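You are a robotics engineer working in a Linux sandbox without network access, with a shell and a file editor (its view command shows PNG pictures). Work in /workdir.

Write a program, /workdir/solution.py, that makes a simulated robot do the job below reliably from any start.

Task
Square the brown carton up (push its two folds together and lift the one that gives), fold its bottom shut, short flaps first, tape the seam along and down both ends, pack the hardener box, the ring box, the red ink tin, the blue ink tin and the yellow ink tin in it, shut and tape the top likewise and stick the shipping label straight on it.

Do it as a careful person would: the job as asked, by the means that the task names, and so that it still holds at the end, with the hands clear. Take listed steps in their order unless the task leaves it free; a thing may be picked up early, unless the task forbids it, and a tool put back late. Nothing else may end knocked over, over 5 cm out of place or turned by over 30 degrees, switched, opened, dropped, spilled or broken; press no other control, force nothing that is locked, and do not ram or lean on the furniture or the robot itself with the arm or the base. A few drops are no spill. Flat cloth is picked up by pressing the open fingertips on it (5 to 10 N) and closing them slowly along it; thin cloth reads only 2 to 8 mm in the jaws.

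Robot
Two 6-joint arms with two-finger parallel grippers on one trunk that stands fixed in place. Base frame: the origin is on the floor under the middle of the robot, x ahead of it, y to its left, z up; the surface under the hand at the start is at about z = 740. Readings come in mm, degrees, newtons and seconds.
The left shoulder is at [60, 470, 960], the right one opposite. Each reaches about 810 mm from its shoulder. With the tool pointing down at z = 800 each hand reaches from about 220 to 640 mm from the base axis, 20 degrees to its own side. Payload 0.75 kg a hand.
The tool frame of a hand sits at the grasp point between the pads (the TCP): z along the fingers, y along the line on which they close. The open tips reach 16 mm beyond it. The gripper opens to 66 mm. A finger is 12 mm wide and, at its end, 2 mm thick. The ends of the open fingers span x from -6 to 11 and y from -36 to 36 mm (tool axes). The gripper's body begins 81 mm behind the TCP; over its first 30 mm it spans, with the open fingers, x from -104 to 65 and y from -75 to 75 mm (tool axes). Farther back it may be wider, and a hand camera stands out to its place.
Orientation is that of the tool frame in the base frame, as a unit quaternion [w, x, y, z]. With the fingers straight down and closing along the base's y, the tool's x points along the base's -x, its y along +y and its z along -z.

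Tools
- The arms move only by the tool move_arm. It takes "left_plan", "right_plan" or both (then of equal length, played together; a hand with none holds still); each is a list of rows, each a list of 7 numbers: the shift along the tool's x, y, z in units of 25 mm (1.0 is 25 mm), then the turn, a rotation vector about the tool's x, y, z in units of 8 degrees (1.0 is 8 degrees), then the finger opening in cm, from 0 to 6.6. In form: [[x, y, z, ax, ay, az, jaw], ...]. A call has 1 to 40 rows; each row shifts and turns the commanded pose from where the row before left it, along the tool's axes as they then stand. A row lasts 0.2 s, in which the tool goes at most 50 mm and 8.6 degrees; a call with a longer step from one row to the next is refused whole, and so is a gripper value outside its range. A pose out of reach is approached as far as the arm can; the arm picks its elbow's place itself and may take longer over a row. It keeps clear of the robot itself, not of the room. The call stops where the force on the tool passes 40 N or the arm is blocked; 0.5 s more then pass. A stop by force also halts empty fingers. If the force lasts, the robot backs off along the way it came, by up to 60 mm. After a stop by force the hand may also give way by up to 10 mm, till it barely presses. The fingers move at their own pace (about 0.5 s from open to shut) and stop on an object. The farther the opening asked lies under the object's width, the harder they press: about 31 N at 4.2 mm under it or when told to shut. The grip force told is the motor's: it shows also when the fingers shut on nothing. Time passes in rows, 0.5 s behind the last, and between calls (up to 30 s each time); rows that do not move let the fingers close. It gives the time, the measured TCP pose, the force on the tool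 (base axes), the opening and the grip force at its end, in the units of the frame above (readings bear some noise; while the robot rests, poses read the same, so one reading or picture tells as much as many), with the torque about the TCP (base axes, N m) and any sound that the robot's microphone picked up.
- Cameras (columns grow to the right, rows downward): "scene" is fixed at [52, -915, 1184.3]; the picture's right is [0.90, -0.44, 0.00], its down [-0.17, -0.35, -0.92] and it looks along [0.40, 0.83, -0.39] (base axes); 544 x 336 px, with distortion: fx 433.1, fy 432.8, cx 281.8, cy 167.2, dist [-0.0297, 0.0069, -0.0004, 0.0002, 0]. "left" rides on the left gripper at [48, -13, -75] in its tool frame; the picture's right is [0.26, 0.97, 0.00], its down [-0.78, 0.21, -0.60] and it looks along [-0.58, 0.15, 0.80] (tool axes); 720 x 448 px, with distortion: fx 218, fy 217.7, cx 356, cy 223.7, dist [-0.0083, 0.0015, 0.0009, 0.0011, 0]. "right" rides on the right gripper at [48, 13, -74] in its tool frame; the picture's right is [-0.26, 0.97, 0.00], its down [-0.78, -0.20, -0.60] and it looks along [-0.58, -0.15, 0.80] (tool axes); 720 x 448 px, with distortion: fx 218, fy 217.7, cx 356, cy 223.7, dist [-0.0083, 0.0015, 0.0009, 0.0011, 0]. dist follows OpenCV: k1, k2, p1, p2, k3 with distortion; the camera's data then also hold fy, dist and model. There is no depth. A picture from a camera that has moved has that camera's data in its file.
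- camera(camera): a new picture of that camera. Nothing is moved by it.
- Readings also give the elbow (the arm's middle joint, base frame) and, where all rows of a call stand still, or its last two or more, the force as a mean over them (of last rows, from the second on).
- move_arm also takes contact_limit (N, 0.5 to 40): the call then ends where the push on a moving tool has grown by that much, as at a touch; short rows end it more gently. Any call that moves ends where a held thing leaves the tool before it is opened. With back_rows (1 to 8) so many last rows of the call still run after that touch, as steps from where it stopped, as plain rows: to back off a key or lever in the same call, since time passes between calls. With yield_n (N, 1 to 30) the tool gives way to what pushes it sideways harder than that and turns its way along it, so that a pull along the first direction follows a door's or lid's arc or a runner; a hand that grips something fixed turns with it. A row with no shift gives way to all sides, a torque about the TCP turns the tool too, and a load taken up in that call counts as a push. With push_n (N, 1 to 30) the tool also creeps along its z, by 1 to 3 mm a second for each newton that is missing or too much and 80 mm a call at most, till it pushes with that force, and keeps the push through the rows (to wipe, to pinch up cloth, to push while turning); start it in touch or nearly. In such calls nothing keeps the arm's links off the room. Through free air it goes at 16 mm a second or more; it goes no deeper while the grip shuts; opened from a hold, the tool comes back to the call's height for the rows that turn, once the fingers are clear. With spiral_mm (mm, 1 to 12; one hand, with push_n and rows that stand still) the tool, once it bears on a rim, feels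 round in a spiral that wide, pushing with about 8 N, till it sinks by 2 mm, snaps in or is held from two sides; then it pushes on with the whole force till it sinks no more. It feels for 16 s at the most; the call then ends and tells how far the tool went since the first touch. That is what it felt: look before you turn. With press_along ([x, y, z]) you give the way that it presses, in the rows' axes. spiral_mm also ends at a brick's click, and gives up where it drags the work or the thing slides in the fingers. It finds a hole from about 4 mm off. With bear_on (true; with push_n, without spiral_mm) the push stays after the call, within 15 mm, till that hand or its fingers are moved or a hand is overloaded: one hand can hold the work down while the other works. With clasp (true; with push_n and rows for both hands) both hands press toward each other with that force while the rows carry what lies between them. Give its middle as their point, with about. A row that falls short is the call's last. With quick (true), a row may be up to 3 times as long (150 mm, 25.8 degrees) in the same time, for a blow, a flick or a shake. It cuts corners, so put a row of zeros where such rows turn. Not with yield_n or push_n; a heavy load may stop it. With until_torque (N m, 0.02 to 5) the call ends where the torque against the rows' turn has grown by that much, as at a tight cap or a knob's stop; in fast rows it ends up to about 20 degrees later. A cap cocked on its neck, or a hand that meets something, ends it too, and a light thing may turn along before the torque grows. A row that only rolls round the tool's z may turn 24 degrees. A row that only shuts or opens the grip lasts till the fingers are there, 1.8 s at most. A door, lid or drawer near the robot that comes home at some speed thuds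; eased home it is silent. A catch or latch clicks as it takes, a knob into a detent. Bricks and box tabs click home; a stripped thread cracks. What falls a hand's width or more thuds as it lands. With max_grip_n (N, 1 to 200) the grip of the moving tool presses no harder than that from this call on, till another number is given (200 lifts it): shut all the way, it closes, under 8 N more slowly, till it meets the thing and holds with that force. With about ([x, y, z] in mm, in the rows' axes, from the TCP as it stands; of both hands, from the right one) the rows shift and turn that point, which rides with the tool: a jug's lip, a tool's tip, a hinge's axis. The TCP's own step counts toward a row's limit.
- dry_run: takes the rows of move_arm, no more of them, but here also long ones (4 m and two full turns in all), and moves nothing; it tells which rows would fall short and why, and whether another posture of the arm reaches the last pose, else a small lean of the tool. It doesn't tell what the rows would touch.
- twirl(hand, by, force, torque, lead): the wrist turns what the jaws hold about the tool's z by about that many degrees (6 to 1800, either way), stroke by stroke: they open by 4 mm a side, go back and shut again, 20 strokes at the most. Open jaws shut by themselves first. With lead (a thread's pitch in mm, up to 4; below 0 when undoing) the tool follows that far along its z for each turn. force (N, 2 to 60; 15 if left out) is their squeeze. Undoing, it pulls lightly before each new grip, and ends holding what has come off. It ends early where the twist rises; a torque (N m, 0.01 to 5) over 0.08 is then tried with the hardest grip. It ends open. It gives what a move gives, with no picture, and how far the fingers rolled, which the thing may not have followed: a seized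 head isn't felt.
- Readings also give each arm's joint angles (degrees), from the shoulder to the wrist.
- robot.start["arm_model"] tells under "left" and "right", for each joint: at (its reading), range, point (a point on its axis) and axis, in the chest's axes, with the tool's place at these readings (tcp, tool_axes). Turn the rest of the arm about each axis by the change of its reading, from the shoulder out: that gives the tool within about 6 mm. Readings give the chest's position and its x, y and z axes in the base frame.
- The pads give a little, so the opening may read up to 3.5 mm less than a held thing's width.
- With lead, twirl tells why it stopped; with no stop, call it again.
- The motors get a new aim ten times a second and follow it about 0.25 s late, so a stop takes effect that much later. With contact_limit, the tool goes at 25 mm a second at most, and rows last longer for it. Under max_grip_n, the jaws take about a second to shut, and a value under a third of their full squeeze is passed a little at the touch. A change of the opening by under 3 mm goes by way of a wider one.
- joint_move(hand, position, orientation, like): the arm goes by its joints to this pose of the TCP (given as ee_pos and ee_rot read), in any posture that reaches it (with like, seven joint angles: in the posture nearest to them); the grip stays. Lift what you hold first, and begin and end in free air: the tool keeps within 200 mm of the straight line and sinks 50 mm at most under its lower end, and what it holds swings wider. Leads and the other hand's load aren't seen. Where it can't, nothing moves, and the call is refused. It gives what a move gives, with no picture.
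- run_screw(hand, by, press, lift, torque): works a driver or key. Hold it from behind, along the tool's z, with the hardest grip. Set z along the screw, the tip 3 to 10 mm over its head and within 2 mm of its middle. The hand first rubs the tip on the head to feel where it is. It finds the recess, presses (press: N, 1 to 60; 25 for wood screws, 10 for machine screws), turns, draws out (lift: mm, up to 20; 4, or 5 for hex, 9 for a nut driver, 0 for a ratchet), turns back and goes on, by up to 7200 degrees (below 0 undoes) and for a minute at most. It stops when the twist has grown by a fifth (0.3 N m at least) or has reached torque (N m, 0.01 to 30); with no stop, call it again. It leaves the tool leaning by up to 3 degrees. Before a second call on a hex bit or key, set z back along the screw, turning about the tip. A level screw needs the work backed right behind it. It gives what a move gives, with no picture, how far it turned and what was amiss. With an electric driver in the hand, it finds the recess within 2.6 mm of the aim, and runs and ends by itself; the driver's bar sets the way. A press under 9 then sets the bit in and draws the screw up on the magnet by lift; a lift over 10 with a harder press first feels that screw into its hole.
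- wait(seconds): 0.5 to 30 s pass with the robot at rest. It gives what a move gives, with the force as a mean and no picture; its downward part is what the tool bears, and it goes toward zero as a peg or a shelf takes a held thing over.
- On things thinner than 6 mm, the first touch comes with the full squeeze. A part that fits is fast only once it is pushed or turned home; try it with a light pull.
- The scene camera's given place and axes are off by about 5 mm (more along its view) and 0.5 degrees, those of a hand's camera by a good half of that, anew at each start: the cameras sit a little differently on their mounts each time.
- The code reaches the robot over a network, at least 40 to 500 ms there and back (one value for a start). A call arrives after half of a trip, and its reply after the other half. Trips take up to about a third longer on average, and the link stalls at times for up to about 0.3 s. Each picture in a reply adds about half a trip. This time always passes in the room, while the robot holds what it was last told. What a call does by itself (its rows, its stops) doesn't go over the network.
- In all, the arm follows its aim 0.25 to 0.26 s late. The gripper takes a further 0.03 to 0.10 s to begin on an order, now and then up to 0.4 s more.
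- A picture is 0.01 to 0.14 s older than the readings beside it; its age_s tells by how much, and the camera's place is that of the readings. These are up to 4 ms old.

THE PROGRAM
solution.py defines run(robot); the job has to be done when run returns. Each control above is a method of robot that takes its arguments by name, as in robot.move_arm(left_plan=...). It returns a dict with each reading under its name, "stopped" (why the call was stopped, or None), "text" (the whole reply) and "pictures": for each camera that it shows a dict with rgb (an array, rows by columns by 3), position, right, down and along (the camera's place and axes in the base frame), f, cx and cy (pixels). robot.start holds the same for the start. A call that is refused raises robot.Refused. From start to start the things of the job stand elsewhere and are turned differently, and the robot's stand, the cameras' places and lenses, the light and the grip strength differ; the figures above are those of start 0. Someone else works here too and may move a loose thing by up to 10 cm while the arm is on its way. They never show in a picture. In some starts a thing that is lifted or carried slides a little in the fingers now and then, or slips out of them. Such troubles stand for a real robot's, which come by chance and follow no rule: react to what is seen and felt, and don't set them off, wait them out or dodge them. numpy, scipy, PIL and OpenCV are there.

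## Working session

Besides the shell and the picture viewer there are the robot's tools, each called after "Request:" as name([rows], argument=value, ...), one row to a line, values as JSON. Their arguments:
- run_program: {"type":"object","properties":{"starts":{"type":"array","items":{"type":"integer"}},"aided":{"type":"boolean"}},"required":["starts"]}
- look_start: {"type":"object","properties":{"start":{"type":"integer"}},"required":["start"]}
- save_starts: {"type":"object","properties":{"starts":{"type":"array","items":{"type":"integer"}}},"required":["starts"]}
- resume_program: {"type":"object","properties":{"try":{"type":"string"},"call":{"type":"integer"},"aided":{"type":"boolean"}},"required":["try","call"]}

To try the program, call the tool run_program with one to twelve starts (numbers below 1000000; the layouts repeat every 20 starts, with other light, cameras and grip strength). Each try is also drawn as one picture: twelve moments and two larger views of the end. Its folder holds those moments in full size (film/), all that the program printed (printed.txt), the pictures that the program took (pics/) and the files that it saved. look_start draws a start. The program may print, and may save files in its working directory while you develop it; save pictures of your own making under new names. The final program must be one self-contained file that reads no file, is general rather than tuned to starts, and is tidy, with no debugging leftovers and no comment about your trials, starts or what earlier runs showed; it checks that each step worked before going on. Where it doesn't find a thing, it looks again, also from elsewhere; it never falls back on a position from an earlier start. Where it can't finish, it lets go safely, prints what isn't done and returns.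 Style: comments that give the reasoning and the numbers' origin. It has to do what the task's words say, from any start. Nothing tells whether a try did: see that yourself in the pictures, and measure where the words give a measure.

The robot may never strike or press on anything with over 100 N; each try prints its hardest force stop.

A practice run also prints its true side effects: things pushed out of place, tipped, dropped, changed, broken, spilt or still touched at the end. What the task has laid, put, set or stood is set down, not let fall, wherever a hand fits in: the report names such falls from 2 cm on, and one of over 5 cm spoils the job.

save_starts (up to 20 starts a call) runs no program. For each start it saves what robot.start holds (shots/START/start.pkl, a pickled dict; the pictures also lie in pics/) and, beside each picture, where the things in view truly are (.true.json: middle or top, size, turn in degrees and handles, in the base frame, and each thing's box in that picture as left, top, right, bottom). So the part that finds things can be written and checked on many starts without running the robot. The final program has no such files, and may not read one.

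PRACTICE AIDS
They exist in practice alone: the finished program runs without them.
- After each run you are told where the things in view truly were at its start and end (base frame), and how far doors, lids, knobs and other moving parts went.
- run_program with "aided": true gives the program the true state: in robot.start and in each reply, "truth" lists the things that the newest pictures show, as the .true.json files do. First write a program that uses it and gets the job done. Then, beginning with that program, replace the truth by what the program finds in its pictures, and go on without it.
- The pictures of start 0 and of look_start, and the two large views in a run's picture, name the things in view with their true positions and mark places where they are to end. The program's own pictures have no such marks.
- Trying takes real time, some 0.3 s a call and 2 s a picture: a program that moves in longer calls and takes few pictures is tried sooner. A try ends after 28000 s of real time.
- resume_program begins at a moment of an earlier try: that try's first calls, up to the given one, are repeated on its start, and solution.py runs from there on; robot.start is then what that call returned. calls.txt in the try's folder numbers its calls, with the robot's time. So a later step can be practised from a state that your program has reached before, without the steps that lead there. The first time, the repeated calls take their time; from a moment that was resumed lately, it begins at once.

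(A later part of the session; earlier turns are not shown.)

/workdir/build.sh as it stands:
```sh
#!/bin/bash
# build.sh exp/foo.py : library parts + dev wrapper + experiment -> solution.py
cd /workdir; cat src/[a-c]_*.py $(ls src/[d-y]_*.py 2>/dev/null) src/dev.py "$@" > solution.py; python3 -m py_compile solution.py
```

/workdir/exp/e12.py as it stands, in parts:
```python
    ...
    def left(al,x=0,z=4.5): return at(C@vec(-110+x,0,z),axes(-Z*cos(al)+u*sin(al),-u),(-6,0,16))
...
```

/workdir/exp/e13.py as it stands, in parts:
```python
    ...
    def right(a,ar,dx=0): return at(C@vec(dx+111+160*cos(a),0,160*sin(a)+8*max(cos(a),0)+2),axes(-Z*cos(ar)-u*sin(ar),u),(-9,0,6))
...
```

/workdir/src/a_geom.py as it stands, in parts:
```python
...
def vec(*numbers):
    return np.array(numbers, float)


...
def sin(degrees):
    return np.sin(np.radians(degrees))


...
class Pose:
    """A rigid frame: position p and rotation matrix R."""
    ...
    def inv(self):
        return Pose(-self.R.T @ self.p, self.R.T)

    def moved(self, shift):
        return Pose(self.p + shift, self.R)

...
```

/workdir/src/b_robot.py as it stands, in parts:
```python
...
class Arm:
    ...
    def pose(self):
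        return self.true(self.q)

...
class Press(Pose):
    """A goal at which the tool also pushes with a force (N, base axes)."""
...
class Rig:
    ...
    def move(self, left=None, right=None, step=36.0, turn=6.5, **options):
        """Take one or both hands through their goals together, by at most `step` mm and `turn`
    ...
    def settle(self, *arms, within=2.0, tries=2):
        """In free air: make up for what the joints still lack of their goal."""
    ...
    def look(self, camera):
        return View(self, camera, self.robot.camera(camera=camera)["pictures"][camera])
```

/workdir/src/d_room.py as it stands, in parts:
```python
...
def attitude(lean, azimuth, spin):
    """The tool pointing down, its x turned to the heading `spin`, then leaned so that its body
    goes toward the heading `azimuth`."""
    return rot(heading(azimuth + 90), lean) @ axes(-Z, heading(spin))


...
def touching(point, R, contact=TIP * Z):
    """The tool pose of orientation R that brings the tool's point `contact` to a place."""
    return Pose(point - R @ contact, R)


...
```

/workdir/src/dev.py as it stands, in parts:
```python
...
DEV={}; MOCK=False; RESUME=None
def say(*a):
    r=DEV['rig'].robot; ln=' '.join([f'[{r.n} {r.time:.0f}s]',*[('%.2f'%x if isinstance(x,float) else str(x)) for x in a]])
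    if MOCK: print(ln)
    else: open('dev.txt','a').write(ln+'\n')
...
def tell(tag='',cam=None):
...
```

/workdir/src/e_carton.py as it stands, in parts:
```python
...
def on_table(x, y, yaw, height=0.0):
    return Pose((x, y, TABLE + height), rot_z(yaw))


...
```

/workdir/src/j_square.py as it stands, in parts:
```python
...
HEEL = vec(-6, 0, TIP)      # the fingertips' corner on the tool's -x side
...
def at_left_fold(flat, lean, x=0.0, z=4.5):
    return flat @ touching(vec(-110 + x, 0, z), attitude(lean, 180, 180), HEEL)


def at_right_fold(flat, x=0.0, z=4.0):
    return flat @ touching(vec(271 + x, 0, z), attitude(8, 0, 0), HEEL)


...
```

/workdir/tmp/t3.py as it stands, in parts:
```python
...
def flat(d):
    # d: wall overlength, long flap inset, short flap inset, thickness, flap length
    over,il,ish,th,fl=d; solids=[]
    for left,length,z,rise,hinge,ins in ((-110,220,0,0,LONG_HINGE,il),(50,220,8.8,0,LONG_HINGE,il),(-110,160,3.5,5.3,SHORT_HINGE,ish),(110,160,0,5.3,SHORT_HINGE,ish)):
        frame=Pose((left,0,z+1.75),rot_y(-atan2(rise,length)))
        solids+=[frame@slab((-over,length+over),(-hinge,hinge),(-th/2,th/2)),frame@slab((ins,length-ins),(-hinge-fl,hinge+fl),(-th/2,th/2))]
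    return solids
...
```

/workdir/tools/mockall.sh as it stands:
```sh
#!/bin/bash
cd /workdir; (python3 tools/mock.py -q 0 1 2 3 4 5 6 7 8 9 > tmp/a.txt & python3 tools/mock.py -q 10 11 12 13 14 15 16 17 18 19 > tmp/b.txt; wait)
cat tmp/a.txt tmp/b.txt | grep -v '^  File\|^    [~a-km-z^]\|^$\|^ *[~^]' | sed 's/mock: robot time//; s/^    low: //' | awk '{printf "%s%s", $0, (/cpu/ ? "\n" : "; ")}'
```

```bash
cd /workdir; cat runs/042_start0/dev.txt | cut -c1-170 | sed 's/ B .*//' ; echo; grep -v "tin\|ring" runs/042_start15/dev.txt | cut -c1-170 | sed 's/ B .*//'
```

```text
[25 37s]  . calibration 0.92
[26 53s] CHECKPOINT survey wall=62
[26 53s]  . take blue ink tin 14.34
[28 56s]  . blue ink tin 0.42 [-0.1  0.8  0. ]
[34 65s]  . put the blue ink tin aside 28.22 P[460. 295. 740.]z[0.0, 0.0, 1.0]y0 [  24.   25.   98.   -0.   57. -156.]
[42 75s]  . take red ink tin 14.60
[44 78s]  . red ink tin 0.75 [-1.1 -1.6  0. ]
[52 88s]  . put the red ink tin aside 26.64 P[370. 370. 740.]z[0.0, 0.0, 1.0]y50 [  18.    9.  124.   -0.   47. -142.]
[62 102s]  . take hardener box 12.86
[64 106s]  . hardener box 1.00 [-1.6  1.4  0. ]
[69 114s]  . put the hardener box aside 28.62 P[550. 355. 740.]z[0.0, 0.0, 1.0]y-33 [ 11.  30.  93.   8.  43. -28.]
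[79 126s]  . take ring box -13.46
[79 126s]  . slide the ring box out 14.92 P[464.   4. 779.]z[0.21, -0.37, -0.91]y120 [-22.5  39.    0. ] [ 47.  38.  78.   9.  40. -19.]
[81 134s]  . take ring box -9.14
[81 134s]  . slide the ring box out 22.62 P[441.  43. 779.]z[0.21, -0.37, -0.91]y120 [-22.5  39.    0. ] [ 45.  30.  91.  11.  35. -22.]
[83 141s]  . take ring box 13.96
[85 143s]  . ring box 0.79 [-11.4  15.7   0. ]
[85 143s]  . take ring box 14.87
[87 144s]  . ring box 0.89 [-0.2  0.4  0. ]
[94 154s]  . put the ring box aside 17.74 P[520. 235. 740.]z[0.0, 0.0, 1.0]y138 [ 27.  41.  72.  -0.  66. -15.]
[104 166s] CHECKPOINT clear wall=148
[104 166s]  . square the carton up 13.06 [ 351.1 -193.3  -81. ]
[108 172s]  . carton 0.86 [-0.2  0.   0. ]
[109 174s] CHECKPOINT above wall=155
[113 179s] down: L err[-1.1  1.8  0.2] F[-5.  7.  3.] w65 R err[-1.   1.3 -0.9] F[-0. -1.  1.] w66 | C[ 364. -274.  746.] y-81.1 W 2?/2?
[115 182s] pushed: L err[-28.3 -30.9  14.6] F[-1.  1. -1.] w65 R err[-8.6 35.6 -0.6] F[ 3. -2.  3.] w66 | C[ 351. -240.  746.] y-79.8 W 2/2
[117 184s] lifted: L err[-28.7 -31.7  15.6] F[-1.  3. -1.] w65 R err[-13.3  38.1  -3.7] F[-1. -0. -2.] w66 | C[ 350. -238.  746.] y-80.3 W 2/2
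[119 185s] a12: L err[-26.  -30.6  15.8] F[-2.  1. -0.] w65 R err[-10.8  36.3  -3.1] F[-2.  1. -4.] w66 | C[ 350. -238.  746.] y-80.3 W 2/2
[121 186s] a20: L err[-16.5 -21.5  12.3] F[-1.  1.  1.] w65 R err[-4.8 24.7 -2.7] F[-0.  0. -4.] w66 | C[ 350. -238.  746.] y-80.3 W 2/2
[123 188s] a30: L err[-13.3 -16.3   9.6] F[ 3. -8.  0.] w65 R err[-0.8 12.1 -0.9] F[-1.  0. -2.] w66 | C[ 350. -236.  746.] y-80.8 W 2/2
[125 190s] a45: L err[-10.9 -12.3   9.6] F[ 2. -8.  1.] w65 R err[-0.5  5.   0.6] F[-0. -2. -2.] w66 | C[ 351. -234.  746.] y-81.4 W 2/2
[127 192s] a60: L err[-10.5 -10.9   9.7] F[ 1. -5.  2.] w65 R err[2.  2.7 0.7] F[-0. -1. -2.] w66 | C[ 351. -234.  746.] y-81.4 W 2/2
[129 193s] a72: L err[-9.7 -9.6 10. ] F[ 1. -5.  3.] w65 R err[-0.5  2.2 -2.3] F[-3. -2. -0.] w66 | C[ 351. -233.  746.] y-81.6 W 2/2
[131 195s] a80: L err[-9.1 -8.6 10.1] F[ 2. -5.  2.] w65 R err[-0.1  0.4 -1.4] F[-3. -2. -0.] w66 | C[ 351. -233.  746.] y-81.6 W 2/2
[133 196s] a90: L err[ 1.8 -4.2 10.4] F[-0. -0.  8.] w65 R err[ 2.3 -2.2  0.2] F[-3. -3. -1.] w66 | C[ 351. -233.  746.] y-81.6 W 2/2
[137 202s] a105: L err[ 0.5  0.8 -1.1] F[ 3. -3. -2.] w65 R err[ 2.7 -2.8 -0.1] F[-4. -4. -1.] w66 | C[ 351. -233.  746.] y-81.6 W 2/2
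[139 203s] a120: L err[ 0.3  1.  -1.1] F[ 2. -2. -2.] w65 R err[ 3.7 -3.  -1. ] F[-2. -4.  0.] w66 | C[ 351. -233.  746.] y-81.6 W 2/2
[141 205s] a135: L err[ 0.2  1.1 -1.1] F[ 2. -3. -2.] w65 R err[ 4.  -3.4 -0.7] F[-3. -4.  0.] w66 | C[ 351. -233.  746.] y-81.6 W 2/2
[143 206s] a140: L err[ 0.2  1.2 -1.1] F[ 1. -2. -2.] w65 R err[ 3.9 -3.1 -1.7] F[-1. -4.  0.] w66 | C[ 351. -233.  746.] y-81.6 W 2/2
[144 212s]  . look 18.79 [64.  5. 92.  2. 43. -3.]
[144 212s]  . look 19.36 [ -14.  -16.  115.   40.   88. -101.]
[148 215s]  . carton 0.05 [ 356. -188.  -78.   92.]
[148 215s]  . carton 0.71 [ 369. -312.  -79.  180.]
[148 215s] squared: L err[-1.7  0.8 -3.3] F[-0. -0. -3.] w65 R err[-2.3 -4.2 -0.9] F[4. 0. 2.] w66 | C[ 351. -233.  746.] y-81.6 W 2/2
[149 219s] CHECKPOINT square wall=194

[25 39s]  . calibration 0.91
[26 54s] CHECKPOINT survey wall=61
[38 69s]  . look 18.87 [ 59. -23. 126.   2.  47.  -4.]
[91 142s] CHECKPOINT clear wall=129
[91 142s]  . square the carton up 5.19
[91 142s]  . slide the carton along -0.47 P[-83. -48.  21.]z[0.21, 0.5, -0.84]y-112 [57. 54. 53.  0. 40. -0.]
[91 142s]  . slide the carton along 19.53 P[201.  39.  28.]z[-0.07, 0.05, -1.0]y-37 [ 18.   2. 136.   0.  38.  -0.]
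[95 148s]  . carton 0.92 [-0.5  0.6  0. ]
[97 153s]  . work 12.88 [-1.9  0.4 -1.2] [ 0.3 -1.1 -0.3]
[98 154s]  . work 10.69 [-2.9  0.1 -2.7] [-0.1 -2.3 -0.7]
[99 155s]  . work 9.13 [-2.7 -0.1 -2.9] [-0.7 -3.5 -1.1]
[100 157s]  . work 9.46 [-2.   0.8 -3.4] [-0.7 -2.5 -1.7]
[101 158s]  . work 9.63 [-1.1  1.3 -3.6] [-0.8 -1.7 -2.1]
[102 159s]  . work 10.16 [-0.4  1.5 -3.7] [-1.1 -1.  -2.4]
[103 160s]  . work 10.19 [-1.1  2.9 -2.6] [-1.1  0.8 -3. ]
[104 161s]  . work 10.05 [-1.2  3.4 -1.8] [-1.2  2.1 -3.2]
[105 162s]  . work 9.73 [-1.3  3.5 -1.4] [-1.3  2.5 -2.8]
[110 168s]  . carton 0.82 [-2.5 -7.1  0. ]
[111 169s] CHECKPOINT above wall=154
[115 175s] down: L err[-1.   0.4  1.1] F[-2.  4.  4.] w65 R err[-6.   0.4 -1.2] F[-3.  0.  3.] w66 | C[ 374. -227.  746.] y-78.2 W 2?/2?
[117 177s] pushed: L err[-21.2 -31.5  17.1] F[-1.  1. -2.] w65 R err[-13.4  41.9  -1.3] F[ 3. -1.  2.] w66 | C[ 358. -187.  746.] y-75.8 W 2/2
[119 179s] lifted: L err[-21.1 -32.1  17.7] F[-0.  1. -1.] w65 R err[-17.   42.4  -2.8] F[ 2. -0. -3.] w66 | C[ 356. -186.  746.] y-76.6 W 2/2
[121 180s] a12: L err[-20.6 -32.4  18.1] F[-0.  1. -1.] w65 R err[-15.7  40.   -3.8] F[ 1. -1. -3.] w66 | C[ 356. -186.  746.] y-76.6 W 2/2
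[123 182s] a20: L err[-13.2 -24.7  15.5] F[ 1. -2.  0.] w65 R err[-9.2 27.  -1.8] F[-0.  0. -3.] w66 | C[ 356. -186.  746.] y-76.6 W 2/2
[125 183s] a30: L err[ -9.5 -15.3  10.8] F[ 2. -6. -0.] w65 R err[-4.3 11.  -1.3] F[-1. -1. -2.] w66 | C[ 357. -183.  746.] y-77.4 W 2/2
[127 185s] a45: L err[ -8.7 -13.3  10.6] F[ 1. -6.  3.] w65 R err[-1.6  5.4 -0.1] F[-0. -0. -4.] w66 | C[ 357. -182.  746.] y-77.7 W 2/2
[129 187s] a60: L err[ -8.5 -12.6  10.7] F[ 1. -5.  3.] w65 R err[-0.2  2.2  0.9] F[-1. -1. -2.] w66 | C[ 357. -182.  746.] y-77.7 W 2/2
[131 189s] a72: L err[ -7.7 -10.7  11.1] F[-1. -5.  2.] w65 R err[ 0.6  0.7 -0.3] F[-3. -3.  0.] w66 | C[ 358. -181.  746.] y-77.9 W 2/2
[133 191s] a80: L err[ -7.5 -10.6  10.9] F[-1. -1.  5.] w65 R err[ 1.7 -0.9 -0.7] F[-3. -2.  1.] w66 | C[ 358. -181.  746.] y-77.9 W 2/2
[135 192s] a90: L err[ 0.4 -7.6 11.3] F[-0. -1.  8.] w65 R err[ 3.2 -2.2  0.4] F[-3. -4.  0.] w66 | C[ 358. -182.  746.] y-78.0 W 2/2
[139 198s] a105: L err[-2.7  1.3  2.1] F[ 2. -3. -2.] w65 R err[ 4.3 -4.2  1.8] F[-2. -4.  0.] w66 | C[ 358. -182.  746.] y-78.0 W 2/2
[141 200s] a120: L err[-2.8  1.5  2.1] F[ 2. -2. -2.] w65 R err[ 5.5 -3.3  2.6] F[-4. -4.  0.] w66 | C[ 358. -182.  746.] y-78.0 W 2/2
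[143 202s] a135: L err[-3.1  1.8  2.4] F[ 2. -2. -2.] w65 R err[ 4.2 -4.7  2.7] F[-3. -4.  1.] w66 | C[ 358. -182.  746.] y-78.0 W 2/2
[145 203s] a140: L err[-3.2  1.9  2.3] F[ 2. -2. -3.] w65 R err[ 4.9 -4.   2.1] F[-2. -5.  0.] w66 | C[ 358. -182.  746.] y-78.0 W 2/2
[146 209s]  . look 18.75 [ 62.  -2. 101.   2.  42.  -3.]
[146 209s]  . look 19.34 [ -4. -11. 111.  40.  83. -97.]
[150 212s]  . carton 0.05 [ 349. -132.  -72.   89.]
[150 212s]  . carton 0.05 [ 371. -214.  -80.   97.]
[150 212s]  . look 19.32 [ 36.  27.  59.  37.  79. -71.]
[150 212s]  . look 18.37 [  -2.   -0.   99.   39.   90. -103.]
[154 218s]  . carton 0.06 [ 354. -152.  -77.   87.]
[154 218s]  . carton 0.71 [ 381. -258.  -76.  180.]
[154 218s] squared: L err[-1.4  0.7  0.9] F[-6.  4. -2.] w65 R err[-2.  -7.9 -3.7] F[-4. -0. -2.] w66 | C[ 358. -182.  746.] y-78.0 W 2?/2
[155 224s] CHECKPOINT square wall=204
```

```bash
cd /workdir
cat > exp/p3.py <<'E'

RESUME='042_start0/ck_above.pkl'
def main(bench):
    rig=bench.rig; flat=bench.carton.pose; along=flat.R[:,0]; beside=at_right_fold(flat)
    rig.move(left=at_left_fold(flat, 22, -7, 25), right=beside.moved(9 * along + 20 * Z), step=15)
    rig.settle(rig.left, rig.right)
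    rig.move(left=[at_left_fold(flat, 22, -7, 2),Press(at_left_fold(flat, 22, -7, 0),-5*Z)], right=[at_right_fold(flat,9,2),Press(at_right_fold(flat,9,0),-5*Z)], step=6)
    def tips(): say('tips',*[flat.inv()@(a.pose@HEEL) for a in rig.arms.values()])
    tell('down','left right'); tips()
    stop=rig.left.pose; z0=(flat.inv()@(rig.right.pose@HEEL))[2]; flat=flat.moved(-6*along); beside=at_right_fold(flat,0,z0+2)
    rig.move(right=beside.moved(13*along),step=4)
    for F in (4,10,15,20,25,29):
        rig.move(left=Press(stop,F*along-5*Z),right=Press(beside,-F*along),step=4); tell(f'F{F}','scene'); tips()
        if F<10: continue
        for h in (6,12):
            rig.move(right=Press(beside.moved(h*Z),-F*along),step=4); tell(f'  lift','scene'); tips()
        if rig.robot.truth['brown carton left wall']['now']>4: break
        rig.move(right=Press(beside,-F*along),step=4)
E
./build.sh exp/p3.py
```

```text
(no output)
```

Request:
resume_program(try="042_start0", call=109, aided=true)

```text
start 0: the program ran to its end; ended at 206 s after 43 calls; force stops 0; side effects: sp carton is still touched; sp carton left is still touched; sp carton back is still touched; picture: runs/043_start0/film.png
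truly, at the start (base frame, mm): brown carton middle [351.0, -196.0, 742.0], turned -81.0 degrees; hardener box middle [546.0, 180.0, 756.0], turned 146.0 degrees; brown carton inside top [307.0, -203.0, 823.0], turned -81.0 degrees; ring box middle [474.0, -13.0, 752.0], turned -91.0 degrees; ink tin middle [317.0, -1.0, 760.0], turned 49.0 degrees; ink tin middle [433.0, 123.0, 760.0], turned 107.0 degrees; ink tin middle [365.0, 266.0, 760.0], turned -114.0 degrees; shipping label middle [560.0, 13.0, 815.0], turned -89.0 degrees; brown carton back top flap middle [466.0, -340.0, 751.0], turned to 0.0 degrees (shut 90.0, open 0.0); brown carton front top flap middle [442.0, -182.0, 742.0], turned to 0.0 degrees (shut 90.0, open 0.0); brown carton back wall middle [376.0, -354.0, 751.0], turned to 178.0 degrees (shut 90.0, open 0.0); brown carton left top flap middle [433.0, -153.0, 748.0], turned to 0.0 degrees (shut 90.0, open 0.0); brown carton right top flap middle [467.0, -370.0, 745.0], turned to -0.0 degrees (shut 90.0, open 0.0); brown carton left wall middle [347.0, -166.0, 748.0], turned to 2.0 degrees (shut 90.0, open 0.0); brown carton right wall middle [381.0, -384.0, 745.0], turned to 2.0 degrees (shut 90.0, open 0.0); brown carton back bottom flap middle [286.0, -368.0, 751.0], turned to 0.0 degrees (shut 90.0, open 0.0)
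truly, at the end (base frame, mm): brown carton middle [343.0, -187.0, 743.0], turned -80.0 degrees; hardener box middle [555.0, 352.0, 756.0], turned 146.0 degrees; brown carton inside top [299.0, -194.0, 825.0], turned -80.0 degrees; ring box middle [521.0, 233.0, 752.0], turned -41.0 degrees; ink tin middle [374.0, 369.0, 760.0], turned 100.0 degrees; ink tin middle [464.0, 294.0, 760.0], turned 108.0 degrees; ink tin middle [365.0, 266.0, 760.0], turned -114.0 degrees; shipping label middle [560.0, 13.0, 815.0], turned -89.0 degrees; brown carton left wall middle [338.0, -156.0, 755.0], turned to 5.8 degrees (shut 90.0, open 0.0); brown carton right wall middle [374.0, -374.0, 750.0], turned to 5.8 degrees (shut 90.0, open 0.0); brown carton back wall middle [369.0, -344.0, 762.0], turned to 174.2 degrees (shut 90.0, open 0.0); brown carton right top flap middle [460.0, -359.0, 749.0], turned to 0.3 degrees (shut 90.0, open 0.0); brown carton left bottom flap middle [252.0, -171.0, 756.0], turned to 0.0 degrees (shut 90.0, open 0.0); brown carton left top flap middle [424.0, -142.0, 754.0], turned to 0.0 degrees (shut 90.0, open 0.0); brown carton right bottom flap middle [288.0, -388.0, 750.0], turned to -0.0 degrees (shut 90.0, open 0.0); brown carton back top flap middle [459.0, -328.0, 761.0], turned to 0.0 degrees (shut 90.0, open 0.0)
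truly, parts that move: brown carton back top flap turns from 90 (shut) to 0 (open) degrees: 0 at the start, 0 to 0 on the way, 0 at the end; brown carton front top flap turns from 90 (shut) to 0 (open) degrees: 0 at the start, 0 to 0 on the way, 0 at the end; brown carton back wall turns from 90 (shut) to 0 (open) degrees: 178 at the start, 174.2 to 178 on the way, 174.2 at the end; brown carton left top flap turns from 90 (shut) to 0 (open) degrees: 0 at the start, 0 to 0 on the way, 0 at the end; brown carton right top flap turns from 90 (shut) to 0 (open) degrees: -0 at the start, -0 to 0.3 on the way, 0.3 at the end; brown carton left wall turns from 90 (shut) to 0 (open) degrees: 2 at the start, 2 to 5.8 on the way, 5.8 at the end; brown carton right wall turns from 90 (shut) to 0 (open) degrees: 2 at the start, 2 to 5.8 on the way, 5.8 at the end; brown carton back bottom flap turns from 90 (shut) to 0 (open) degrees: 0 at the start, 0 to 0 on the way, 0 at the end
```

```bash
cd /workdir; cat runs/043_start0/dev.txt | cut -c1-170 | sed 's/ B .*//'
```

```text
[115 180s] down: L err[-0.6  0.5  4.9] F[-6. 14. 18.] w65 R err[1.1 1.5 2. ] F[-5. -2. 16.] w65 | C[ 364. -274.  746.] y-81.1 W 2/2
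[115 180s] tips [-117.6   -0.6    4.9] [278.6   1.4   2.1]
[118 183s] F4: L err[-0.2  0.1  0.4] F[-0.  2.  1.] w65 R err[ 1.1  6.7 -0.3] F[ 3.  0. -2.] w66 | C[ 362. -265.  746.] y-80.8 W 2/2
[118 183s] tips [-111.8   -0.6    5.1] [264.4   2.1   3.8]
[120 184s] F10: L err[-6.  -2.4  0.7] F[-2.  8.  1.] w65 R err[ 0.5  9.6 -0.4] F[ 2. -4. -3.] w66 | C[ 360. -263.  747.] y-80.3 W 2/2
[120 184s] tips [-110.3   -6.9    5.5] [261.5   1.8   3.8]
[122 185s]   lift: L err[-6.3 -2.2  0.7] F[-3.  8.  0.] w65 R err[-0.9  9.7 -0.6] F[ 4. -5. -4.] w66 | C[ 359. -263.  750.] y-80.3 W 2/2
[122 185s] tips [-110.5   -7.2    5.5] [261.2   0.4   9.5]
[124 186s]   lift: L err[-6.4 -2.4  0.9] F[-3.  7. -0.] w65 R err[-1.2  9.8 -1.2] F[ 3. -5. -3.] w66 | C[ 358. -263.  752.] y-80.6 W 2/2
[124 186s] tips [-110.3   -7.3    5.7] [261.    0.1  15. ]
[127 189s] F15: L err[-6.9 -2.7  0.9] F[-0.  9.  2.] w65 R err[-1.4  9.9 -0.9] F[  2. -10.   5.] w66 | C[ 358. -263.  746.] y-80.3 W 2/2
[127 189s] tips [-110.2   -7.8    5.6] [261.    0.    3.2]
[129 190s]   lift: L err[-7.  -2.7  0.7] F[-0.  7. -0.] w65 R err[-3.   9.4 -2.4] F[ 2. -9. -3.] w66 | C[ 357. -263.  748.] y-80.8 W 2/2
[129 190s] tips [-110.2   -8.     5.5] [261.2  -1.7   7.7]
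[131 191s]   lift: L err[-7.  -3.1  0.8] F[-0.  7. -0.] w65 R err[-1.6  9.6 -1.6] F[  3. -10.  -4.] w66 | C[ 358. -263.  752.] y-80.5 W 2/2
[131 191s] tips [-109.7   -8.     5.6] [261.2  -0.2  14.5]
[134 194s] F20: L err[-7.7 -3.4  2. ] F[-3. 15.  0.] w65 R err[-1.6  9.4 -1.4] F[  4. -13.   6.] w66 | C[ 358. -263.  746.] y-80.3 W 2/2
[134 194s] tips [-109.6   -8.8    6.7] [261.5  -0.2   2.7]
[136 195s]   lift: L err[-7.7 -3.5  2. ] F[-3. 16. -1.] w65 R err[-2.7  9.2 -2.7] F[  4. -13.  -3.] w66 | C[ 357. -264.  750.] y-80.6 W 2/2
[136 195s] tips [-109.5   -8.8    6.7] [261.4  -1.5   7.4]
[138 196s]   lift: L err[-7.7 -3.5  2. ] F[-3. 14. -1.] w65 R err[-1.7  9.7 -0.8] F[  4. -12.  -3.] w66 | C[ 358. -263.  753.] y-80.3 W 2/2
[138 196s] tips [-109.5   -8.8    6.7] [261.2  -0.3  15.3]
[141 199s] F25: L err[-7.8 -3.5  2. ] F[-4. 20.  0.] w65 R err[-2.1  9.2 -1.2] F[  3. -19.   4.] w66 | C[ 357. -263.  747.] y-80.5 W 2/2
[141 199s] tips [-109.5   -8.8    6.7] [261.6  -0.8   2.9]
[143 200s]   lift: L err[-8.2 -3.2  2. ] F[-4. 21. -0.] w65 R err[-2.8  9.7 -2.2] F[  6. -18.  -2.] w66 | C[ 357. -263.  750.] y-80.3 W 2/2
[143 200s] tips [-109.9   -9.2    6.7] [261.   -1.5   7.9]
[145 201s]   lift: L err[-8.1 -3.2  2. ] F[-5. 22. -0.] w65 R err[-3.3  9.8 -1.7] F[  3. -17.  -2.] w66 | C[ 356. -263.  752.] y-80.5 W 2/2
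[145 201s] tips [-109.9   -9.2    6.7] [260.7  -2.   14.4]
[148 204s] F29: L err[-8.3 -3.5  2.3] F[-4. 22.  1.] w65 R err[-3.5  9.7 -1.4] F[ -1. -24.  10.] w66 | C[ 356. -263.  747.] y-80.5 W 2/2
[148 204s] tips [-109.6   -9.4    7. ] [260.9  -2.1   2.7]
[150 205s]   lift: L err[-8.6 -3.7  2.3] F[-4. 24. -0.] w65 R err[-3.3  9.4 -2.6] F[  4. -22.  -2.] w66 | C[ 356. -263.  749.] y-80.5 W 3/3
[150 205s] tips [-109.5   -9.8    7. ] [261.1  -2.1   7.4]
[152 206s]   lift: L err[-8.7 -4.1  2.4] F[-5. 21.  0.] w65 R err[-3.2  9.4 -2. ] F[  4. -20.  -2.] w66 | C[ 356. -264.  752.] y-80.6 W 6/6
[152 206s] tips [-109.    -9.9    7.2] [261.2  -2.   14. ]
```

```bash
cd /workdir; cat > exp/p3.py <<'E'

RESUME='042_start0/ck_above.pkl'
def main(bench):
    rig=bench.rig; flat=bench.carton.pose; along=flat.R[:,0]
    H=vec(-3.5,0,16); x0=-6
    def L(lean,x,z): return flat@touching(vec(-110+x,0,z+11.5*sin(lean)),attitude(lean,180,180),H)
    def R(lean,x,z): return flat@touching(vec(266+x,0,z),attitude(lean,0,0),H)
    for al,ar,zr in ((16,8,4),(16,3,4),(16,14,4),(22,3,4),(16,20,10.5)):
        rig.move(left=L(al,x0,15),right=R(ar,16,20),step=10); rig.settle(rig.left,rig.right)
        rig.move(left=Press(L(al,x0,0),-3*Z),right=R(ar,16,zr),step=6); stop=rig.left.pose
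        for F in (4,14,18,22,26,30,34):
            rig.move(left=Press(stop,F*along-5*Z),right=Press(R(ar,x0,zr),-F*along),step=4)
            if F<10: continue
            rig.move(right=Press(R(ar,x0,20),-F*along),step=4); rig.look('scene'); a=rig.robot.truth['brown carton left wall']['now']
            say(al,ar,F,'angle',a,rig.left.force,rig.right.force,*[flat.inv()@(a.pose@H) for a in rig.arms.values()],rig.robot.truth['brown carton right wall']['centre'][2])
            if a>4: break
        rig.move(left=Press(stop,-3*Z),right=R(ar,x0,zr),step=4); rig.move(left=stop.moved(10*Z),right=R(ar,16,zr+3),step=4)
E
./build.sh exp/p3.py
```

```text
(no output)
```

Request:
resume_program(try="042_start0", call=109, aided=true)

```text
start 0: the program ran to its end; ended at 314 s after 122 calls; force stops 0; side effects: none; picture: runs/044_start0/film.png
truly, at the start (base frame, mm): brown carton middle [351.0, -196.0, 742.0], turned -81.0 degrees; hardener box middle [546.0, 180.0, 756.0], turned 146.0 degrees; brown carton inside top [307.0, -203.0, 823.0], turned -81.0 degrees; ring box middle [474.0, -13.0, 752.0], turned -91.0 degrees; ink tin middle [317.0, -1.0, 760.0], turned 49.0 degrees; ink tin middle [433.0, 123.0, 760.0], turned 107.0 degrees; ink tin middle [365.0, 266.0, 760.0], turned -114.0 degrees; shipping label middle [560.0, 13.0, 815.0], turned -89.0 degrees; brown carton back top flap middle [466.0, -340.0, 751.0], turned to 0.0 degrees (shut 90.0, open 0.0); brown carton front top flap middle [442.0, -182.0, 742.0], turned to 0.0 degrees (shut 90.0, open 0.0); brown carton back wall middle [376.0, -354.0, 751.0], turned to 178.0 degrees (shut 90.0, open 0.0); brown carton left top flap middle [433.0, -153.0, 748.0], turned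 to 0.0 degrees (shut 90.0, open 0.0); brown carton right top flap middle [467.0, -370.0, 745.0], turned to -0.0 degrees (shut 90.0, open 0.0); brown carton left wall middle [347.0, -166.0, 748.0], turned to 2.0 degrees (shut 90.0, open 0.0); brown carton right wall middle [381.0, -384.0, 745.0], turned to 2.0 degrees (shut 90.0, open 0.0); brown carton back bottom flap middle [286.0, -368.0, 751.0], turned to 0.0 degrees (shut 90.0, open 0.0)
truly, at the end (base frame, mm): brown carton middle [350.0, -145.0, 742.0], turned -80.0 degrees; hardener box middle [555.0, 352.0, 756.0], turned 146.0 degrees; brown carton inside top [306.0, -153.0, 823.0], turned -80.0 degrees; ring box middle [521.0, 233.0, 752.0], turned -41.0 degrees; ink tin middle [374.0, 369.0, 760.0], turned 100.0 degrees; ink tin middle [464.0, 294.0, 760.0], turned 108.0 degrees; ink tin middle [365.0, 266.0, 760.0], turned -114.0 degrees; shipping label middle [560.0, 13.0, 815.0], turned -89.0 degrees; brown carton left wall middle [345.0, -116.0, 748.0], turned to 2.0 degrees (shut 90.0, open 0.0); brown carton left bottom flap middle [258.0, -130.0, 749.0], turned to -0.2 degrees (shut 90.0, open 0.0); brown carton left top flap middle [431.0, -101.0, 748.0], turned to 0.0 degrees (shut 90.0, open 0.0); brown carton front bottom flap middle [260.0, -161.0, 742.0], turned to 0.4 degrees (shut 90.0, open 0.0); brown carton front top flap middle [440.0, -130.0, 742.0], turned to 0.1 degrees (shut 90.0, open 0.0); red tape gun middle [472.0, -602.0, 769.0], turned 25.0 degrees; brown carton right wall middle [381.0, -333.0, 745.0], turned to 2.0 degrees (shut 90.0, open 0.0); brown carton right bottom flap middle [295.0, -347.0, 745.0], turned to 0.6 degrees (shut 90.0, open 0.0)
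truly, parts that move: brown carton back top flap turns from 90 (shut) to 0 (open) degrees: 0 at the start, 0 to 0 on the way, 0 at the end; brown carton front top flap turns from 90 (shut) to 0 (open) degrees: 0 at the start, 0 to 0.1 on the way, 0.1 at the end; brown carton back wall turns from 90 (shut) to 0 (open) degrees: 178 at the start, 172.5 to 178 on the way, 178 at the end; brown carton left top flap turns from 90 (shut) to 0 (open) degrees: 0 at the start, 0 to 0 on the way, 0 at the end; brown carton right top flap turns from 90 (shut) to 0 (open) degrees: -0 at the start, -0 to 0.1 on the way, 0.1 at the end; brown carton left wall turns from 90 (shut) to 0 (open) degrees: 2 at the start, 2 to 7.5 on the way, 2 at the end; brown carton right wall turns from 90 (shut) to 0 (open) degrees: 2 at the start, 2 to 7.5 on the way, 2 at the end; brown carton back bottom flap turns from 90 (shut) to 0 (open) degrees: 0 at the start, -0.3 to 0 on the way, -0.2 at the end
```

```bash
cd /workdir; cat runs/044_start0/dev.txt | cut -c1-170 | sed 's/ B .*//'
```

```text
[117 184s] 16 8 14 angle 2.00 [-2.6 13.4  4.1] [  1.6 -10.6  -3.2] [-120.4   -3.5    3.1] [255.   -1.8  20.8] 756.00
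[120 187s] 16 8 18 angle 2.30 [-3.7 16.8  2.9] [  1.4 -12.2  -1.9] [-120.9   -3.6    3. ] [254.2  -1.6  18.8] 754.00
[123 191s] 16 8 22 angle 2.00 [ 0.5 13.5  1.4] [  3.5 -16.8  -2.5] [-120.    -5.     3.2] [255.1  -2.2  20.9] 757.00
[126 194s] 16 8 26 angle 2.00 [-1.  18.6  5.3] [  1.6 -22.2  -1. ] [-120.3   -5.4    3.3] [254.6  -0.9  20.2] 756.00
[129 197s] 16 8 30 angle 2.00 [ 0.9 17.5  2.8] [  4.6 -24.1  -2.5] [-120.3   -5.4    3.3] [254.6  -0.4  20.1] 756.00
[132 201s] 16 8 34 angle 2.00 [ 0.5 -0.9  0.5] [ 0.   0.4 -2.7] [-120.6   -5.4    2.9] [256.4   0.2  23.7] 745.00
[142 214s] 16 3 14 angle 2.00 [-0.5  3.   3.9] [-0.1  0.4 -2.8] [-123.4    8.2    3. ] [256.   -2.5  19.3] 745.00
[145 217s] 16 3 18 angle 2.00 [-2.5  7.2  2.3] [ 1.4 -0.7 -3.4] [-119.4   -0.7    3.2] [251.   -1.9  19.5] 742.00
[148 220s] 16 3 22 angle 2.00 [-2.3  4.4  0.5] [ 0.8  0.1 -3. ] [-115.9   -7.3    4. ] [245.3  -3.7  18.8] 742.00
[151 223s] 16 3 26 angle 2.00 [ 0.   3.5 -0.2] [ 0.  -1.6 -3.1] [-111.1  -12.9    5.5] [238.5  -4.8  16.5] 742.00
[154 226s] 16 3 30 angle 2.00 [-2.1  4.3  1.7] [-0.5 -0.9 -2.6] [-104.   -18.3   11.1] [232.6  -5.1  16.2] 745.00
[157 229s] 16 3 34 angle 2.00 [-0.4  1.1  0.3] [ 2.9  1.2 -2. ] [-99.  -22.9  15.6] [227.6  -3.8  15.3] 745.00
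[167 242s] 16 14 14 angle 2.00 [-2.6  4.3  1.6] [ 4.3  0.  -2.9] [-106.6   -9.4    4.1] [241.5  -3.6  17.3] 742.00
[170 246s] 16 14 18 angle 2.00 [-3.   5.4  0.9] [ 3.2  0.2 -3. ] [-102.   -13.4    7. ] [235.7  -5.   17.2] 744.00
[173 249s] 16 14 22 angle 2.00 [-1.5  2.6  0.5] [ 2.3 -0.2 -2.4] [-95.7 -18.9  14.2] [229.4  -6.1  16. ] 744.00
[176 252s] 16 14 26 angle 2.00 [-3.2  6.8  1.6] [ 2.3 -0.4 -2.3] [-90.4 -24.2  18.3] [222.4  -8.9  14.3] 742.00
[179 255s] 16 14 30 angle 2.00 [-0.9  2.7  1.3] [ 2.  -0.1 -1.9] [-84.  -30.1  22. ] [218.  -10.3  14.5] 742.00
[182 258s] 16 14 34 angle 2.00 [-0.1 -2.2 -0.7] [ 0.8 -0.4 -2.5] [-83.2 -34.5  22.3] [217.1  -3.3  31.2] 745.00
[192 271s] 22 3 14 angle 2.00 [ 0.8  1.8 -1.6] [ 2.8 -7.1 -2.3] [-120.4   -3.7    4.8] [255.6  -1.4  19.9] 755.00
[195 274s] 22 3 18 angle 2.00 [-0.7  9.1 -2.3] [  2.4 -10.   -3. ] [-120.6   -5.6    5.6] [255.1  -1.5  19.4] 755.00
[198 278s] 22 3 22 angle 2.00 [-0.9 11.2 -2.1] [  1.8 -14.2  -3.5] [-120.3   -6.6    6.1] [255.2  -2.4  20.3] 756.00
[201 281s] 22 3 26 angle 2.00 [-3.7 16.6 -2.1] [  3.  -16.6  -1.8] [-120.3   -6.6    6.5] [254.7  -2.9  17.7] 753.00
[204 284s] 22 3 30 angle 7.50 [-4.3 17.7 -1.4] [  4.2 -18.   -0.9] [-119.4   -7.5    7.8] [254.8  -2.2  19.9] 751.00
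[214 297s] 16 20 14 angle 2.00 [-2.5  6.6  0.7] [ 1.  -0.1 -3.4] [-95.2 -21.   19.2] [240.3  -8.7  18.3] 745.00
[217 300s] 16 20 18 angle 2.00 [-0.7  1.4  1.2] [ 3.4 -0.1 -3.6] [-91.5 -25.2  19.9] [234.1  -8.   16.8] 745.00
[220 302s] 16 20 22 angle 2.00 [-1.7  4.9 -0.3] [ 2.8 -1.2 -2.2] [-87.4 -30.1  22.8] [227.6  -9.   16.6] 744.00
[223 305s] 16 20 26 angle 2.00 [-1.4  1.7 -0.9] [ 2.  -0.9 -3.2] [-84.  -36.3  24.4] [220.9  -9.4  15.8] 743.00
[226 308s] 16 20 30 angle 2.00 [ 0.2 -0.2 -1.4] [ 2.4 -0.5 -2.2] [-78.2 -41.6  29.7] [215.4 -11.8  15.5] 743.00
[229 310s] 16 20 34 angle 2.00 [-0.9  1.7 -0.8] [ 1.8 -0.5 -2.8] [-74.1 -47.3  32.6] [210.4 -14.9  15.1] 742.00
```

```bash
cd /workdir; cat > exp/p3.py <<'E'

RESUME='042_start0/ck_above.pkl'
def main(bench):
    rig=bench.rig; H=vec(-3.5,0,16); x0=-8; T=rig.robot.truth; rig.left.jaw=0
    def L(lean,x,z): return flat@touching(vec(-110+x,0,z+2*sin(lean)),attitude(lean,180,270))
    def R(lean,x,z): return flat@touching(vec(266+x+8*sin(8-lean),0,z),attitude(lean,0,0),H)
    for al,ar,zr in ((33,-10,4),(33,0,4),(33,8,4),(33,-20,4)):
        rig.look('scene'); t=T['brown carton']; flat=DEV['G']@on_table(*t['centre'][:2],t['yaw'])@Pose([-1.3,0,0]); along=flat.R[:,0]
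        rig.move(left=L(al,x0,15),right=R(ar,16,20),step=10); rig.settle(rig.left,rig.right)
        rig.move(left=Press(L(al,x0,0),-3*Z),right=R(ar,16,zr),step=6); stop=rig.left.pose
        for F in (4,14,20,26,32):
            rig.move(left=Press(stop,F*along-(3+F/5)*Z),right=Press(R(ar,x0,zr),-F*along),step=4)
            if F<10: continue
            rig.move(right=Press(R(ar,x0,20),-F*along),step=2.5); rig.look('scene'); a=T['brown carton left wall']['now']
            say(al,ar,F,'angle',a,rig.left.force,rig.right.force,*[flat.inv()@(a.pose@H) for a in rig.arms.values()],T['brown carton right wall']['centre'][2])
            if a>4 or rig.right.force[1]>-4: break
        rig.move(left=Press(stop,-3*Z),right=R(ar,x0,20),step=4); rig.move(left=stop.moved(10*Z),right=R(ar,16,20),step=4); rig.look('scene'); say('after',T['brown carton left wall']['now'])
E
./build.sh exp/p3.py
```

```text
(no output)
```

Request:
resume_program(try="042_start0", call=109, aided=true)

```text
start 0: the program ran to its end; ended at 269 s after 78 calls; force stops 1, the hardest at 40 N; side effects: none; picture: runs/045_start0/film.png
truly, at the start (base frame, mm): brown carton middle [351.0, -196.0, 742.0], turned -81.0 degrees; hardener box middle [546.0, 180.0, 756.0], turned 146.0 degrees; brown carton inside top [307.0, -203.0, 823.0], turned -81.0 degrees; ring box middle [474.0, -13.0, 752.0], turned -91.0 degrees; ink tin middle [317.0, -1.0, 760.0], turned 49.0 degrees; ink tin middle [433.0, 123.0, 760.0], turned 107.0 degrees; ink tin middle [365.0, 266.0, 760.0], turned -114.0 degrees; shipping label middle [560.0, 13.0, 815.0], turned -89.0 degrees; brown carton back top flap middle [466.0, -340.0, 751.0], turned to 0.0 degrees (shut 90.0, open 0.0);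 brown carton front top flap middle [442.0, -182.0, 742.0], turned to 0.0 degrees (shut 90.0, open 0.0); brown carton back wall middle [376.0, -354.0, 751.0], turned to 178.0 degrees (shut 90.0, open 0.0); brown carton left top flap middle [433.0, -153.0, 748.0], turned to 0.0 degrees (shut 90.0, open 0.0); brown carton right top flap middle [467.0, -370.0, 745.0], turned to -0.0 degrees (shut 90.0, open 0.0); brown carton left wall middle [347.0, -166.0, 748.0], turned to 2.0 degrees (shut 90.0, open 0.0); brown carton right wall middle [381.0, -384.0, 745.0], turned to 2.0 degrees (shut 90.0, open 0.0); brown carton back bottom flap middle [286.0, -368.0, 751.0], turned to 0.0 degrees (shut 90.0, open 0.0)
truly, at the end (base frame, mm): brown carton middle [332.0, -159.0, 742.0], turned -79.0 degrees; hardener box middle [555.0, 352.0, 756.0], turned 146.0 degrees; brown carton inside top [289.0, -167.0, 823.0], turned -79.0 degrees; ring box middle [521.0, 233.0, 752.0], turned -41.0 degrees; ink tin middle [374.0, 369.0, 760.0], turned 100.0 degrees; ink tin middle [464.0, 294.0, 760.0], turned 108.0 degrees; shipping label middle [560.0, 13.0, 815.0], turned -89.0 degrees; brown carton left wall middle [326.0, -129.0, 748.0], turned to 2.0 degrees (shut 90.0, open 0.0); brown carton right wall middle [370.0, -345.0, 745.0], turned to 2.0 degrees (shut 90.0, open 0.0); brown carton left bottom flap middle [241.0, -146.0, 748.0], turned to 0.1 degrees (shut 90.0, open 0.0); brown carton left top flap middle [412.0, -112.0, 748.0], turned to 0.0 degrees (shut 90.0, open 0.0); brown carton back wall middle [364.0, -315.0, 751.0], turned to 178.0 degrees (shut 90.0, open 0.0); brown carton right bottom flap middle [284.0, -362.0, 745.0], turned to 0.2 degrees (shut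 90.0, open 0.0); brown carton right top flap middle [455.0, -328.0, 745.0], turned to 0.2 degrees (shut 90.0, open 0.0); brown carton front bottom flap middle [243.0, -177.0, 742.0], turned to 0.3 degrees (shut 90.0, open 0.0); brown carton front top flap middle [422.0, -141.0, 742.0], turned to 0.3 degrees (shut 90.0, open 0.0)
truly, parts that move: brown carton back top flap turns from 90 (shut) to 0 (open) degrees: 0 at the start, 0 to 0.1 on the way, 0.1 at the end; brown carton front top flap turns from 90 (shut) to 0 (open) degrees: 0 at the start, 0 to 0.3 on the way, 0.3 at the end; brown carton back wall turns from 90 (shut) to 0 (open) degrees: 178 at the start, 171.8 to 178 on the way, 178 at the end; brown carton left top flap turns from 90 (shut) to 0 (open) degrees: 0 at the start, 0 to 0 on the way, 0 at the end; brown carton right top flap turns from 90 (shut) to 0 (open) degrees: -0 at the start, -0 to 0.2 on the way, 0.2 at the end; brown carton left wall turns from 90 (shut) to 0 (open) degrees: 2 at the start, 2 to 8.2 on the way, 2 at the end; brown carton right wall turns from 90 (shut) to 0 (open) degrees: 2 at the start, 2 to 8.2 on the way, 2 at the end; brown carton back bottom flap turns from 90 (shut) to 0 (open) degrees: 0 at the start, 0 to 0.2 on the way, 0.2 at the end
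```

```bash
cd /workdir; cat runs/045_start0/dev.txt | cut -c1-170 | sed 's/ B .*//'
```

```text
[118 186s] 33 -10 14 angle 2.00 [-4.4 17.9  8.5] [  3.2 -13.3  -2.5] [-117.9    3.3    0.6] [261.9   0.5  21.7] 758.00
[121 190s] 33 -10 20 angle 2.00 [-4.4 23.2  9.9] [  2.8 -17.2  -1.4] [-117.7    3.3    0.7] [261.6   0.1  22. ] 759.00
[124 194s] 33 -10 26 angle 2.00 [-6.  30.4 12.8] [  4.  -23.   -0.9] [-117.5    3.     0.9] [261.3   0.9  23. ] 759.00
[125 196s] stopped: stopped in row 4 (left hand): the force on the tool passed its limit at 40 N (the readings are from after the stop); the commanded pose is now the mea
[127 198s] 33 -10 32 angle 2.00 [-2.6 10.7 10.3] [  6.3 -23.   -0.4] [-122.2   10.5    0.3] [255.8   0.3  22.9] 757.00
[130 202s] after 2.00
[139 212s] 33 0 14 angle 2.00 [0.1 9.5 9.3] [  2.  -13.7  -2.6] [-117.6    1.3    0.7] [260.7  -2.5  19.6] 758.00
[142 215s] 33 0 20 angle 2.00 [ 0.7 13.8  9. ] [  4.4 -17.6  -2.3] [-118.2    0.6    0.8] [260.1  -1.2  20.1] 758.00
[145 219s] 33 0 26 angle 8.20 [-1.8 19.9 10.5] [  3.9 -21.6  -1.4] [-118.6   -0.1    0.8] [258.9  -0.9  20.2] 753.00
[148 223s] after 2.00
[157 233s] 33 8 14 angle 2.00 [-0.6  9.2  5. ] [  2.5 -10.8  -3. ] [-120.1    2.2    0.8] [257.   -2.8  17.8] 756.00
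[160 237s] 33 8 20 angle 2.00 [-0.9 17.   9.5] [  5.1 -16.8  -1.4] [-120.     0.7    0.8] [256.7  -1.6  20.6] 758.00
[163 241s] 33 8 26 angle 2.00 [-2.3 19.7  7.5] [  4.8 -23.5  -1.3] [-120.3   -0.4    0.9] [256.5  -1.7  17.6] 755.00
[165 243s] stopped: stopped in row 1 (right hand): the arm was blocked; the commanded pose is now the measured one
[166 243s] 33 8 32 angle 2.00 [0.4 2.2 0.7] [ 1.3 -2.5 -0.1] [-120.5   -0.9    0.7] [257.9  -1.3   3.5] 744.00
[169 247s] after 2.00
[178 258s] 33 -20 14 angle 2.00 [-3.6 16.2  5.9] [  3.2 -15.6  -2.6] [-116.7    0.3    0.7] [263.5   5.2  22.5] 758.00
[181 261s] 33 -20 20 angle 2.00 [-4.4 19.3  4.1] [  3.6 -19.   -3.9] [-116.6   -0.8    1.1] [263.5   5.3  23.1] 758.00
[184 265s] 33 -20 26 angle 8.00 [-2.3 20.7  6.8] [  4.  -25.2  -0.9] [-116.    -1.6    0.9] [262.4   5.4  23.3] 753.00
[187 269s] after 2.00
```

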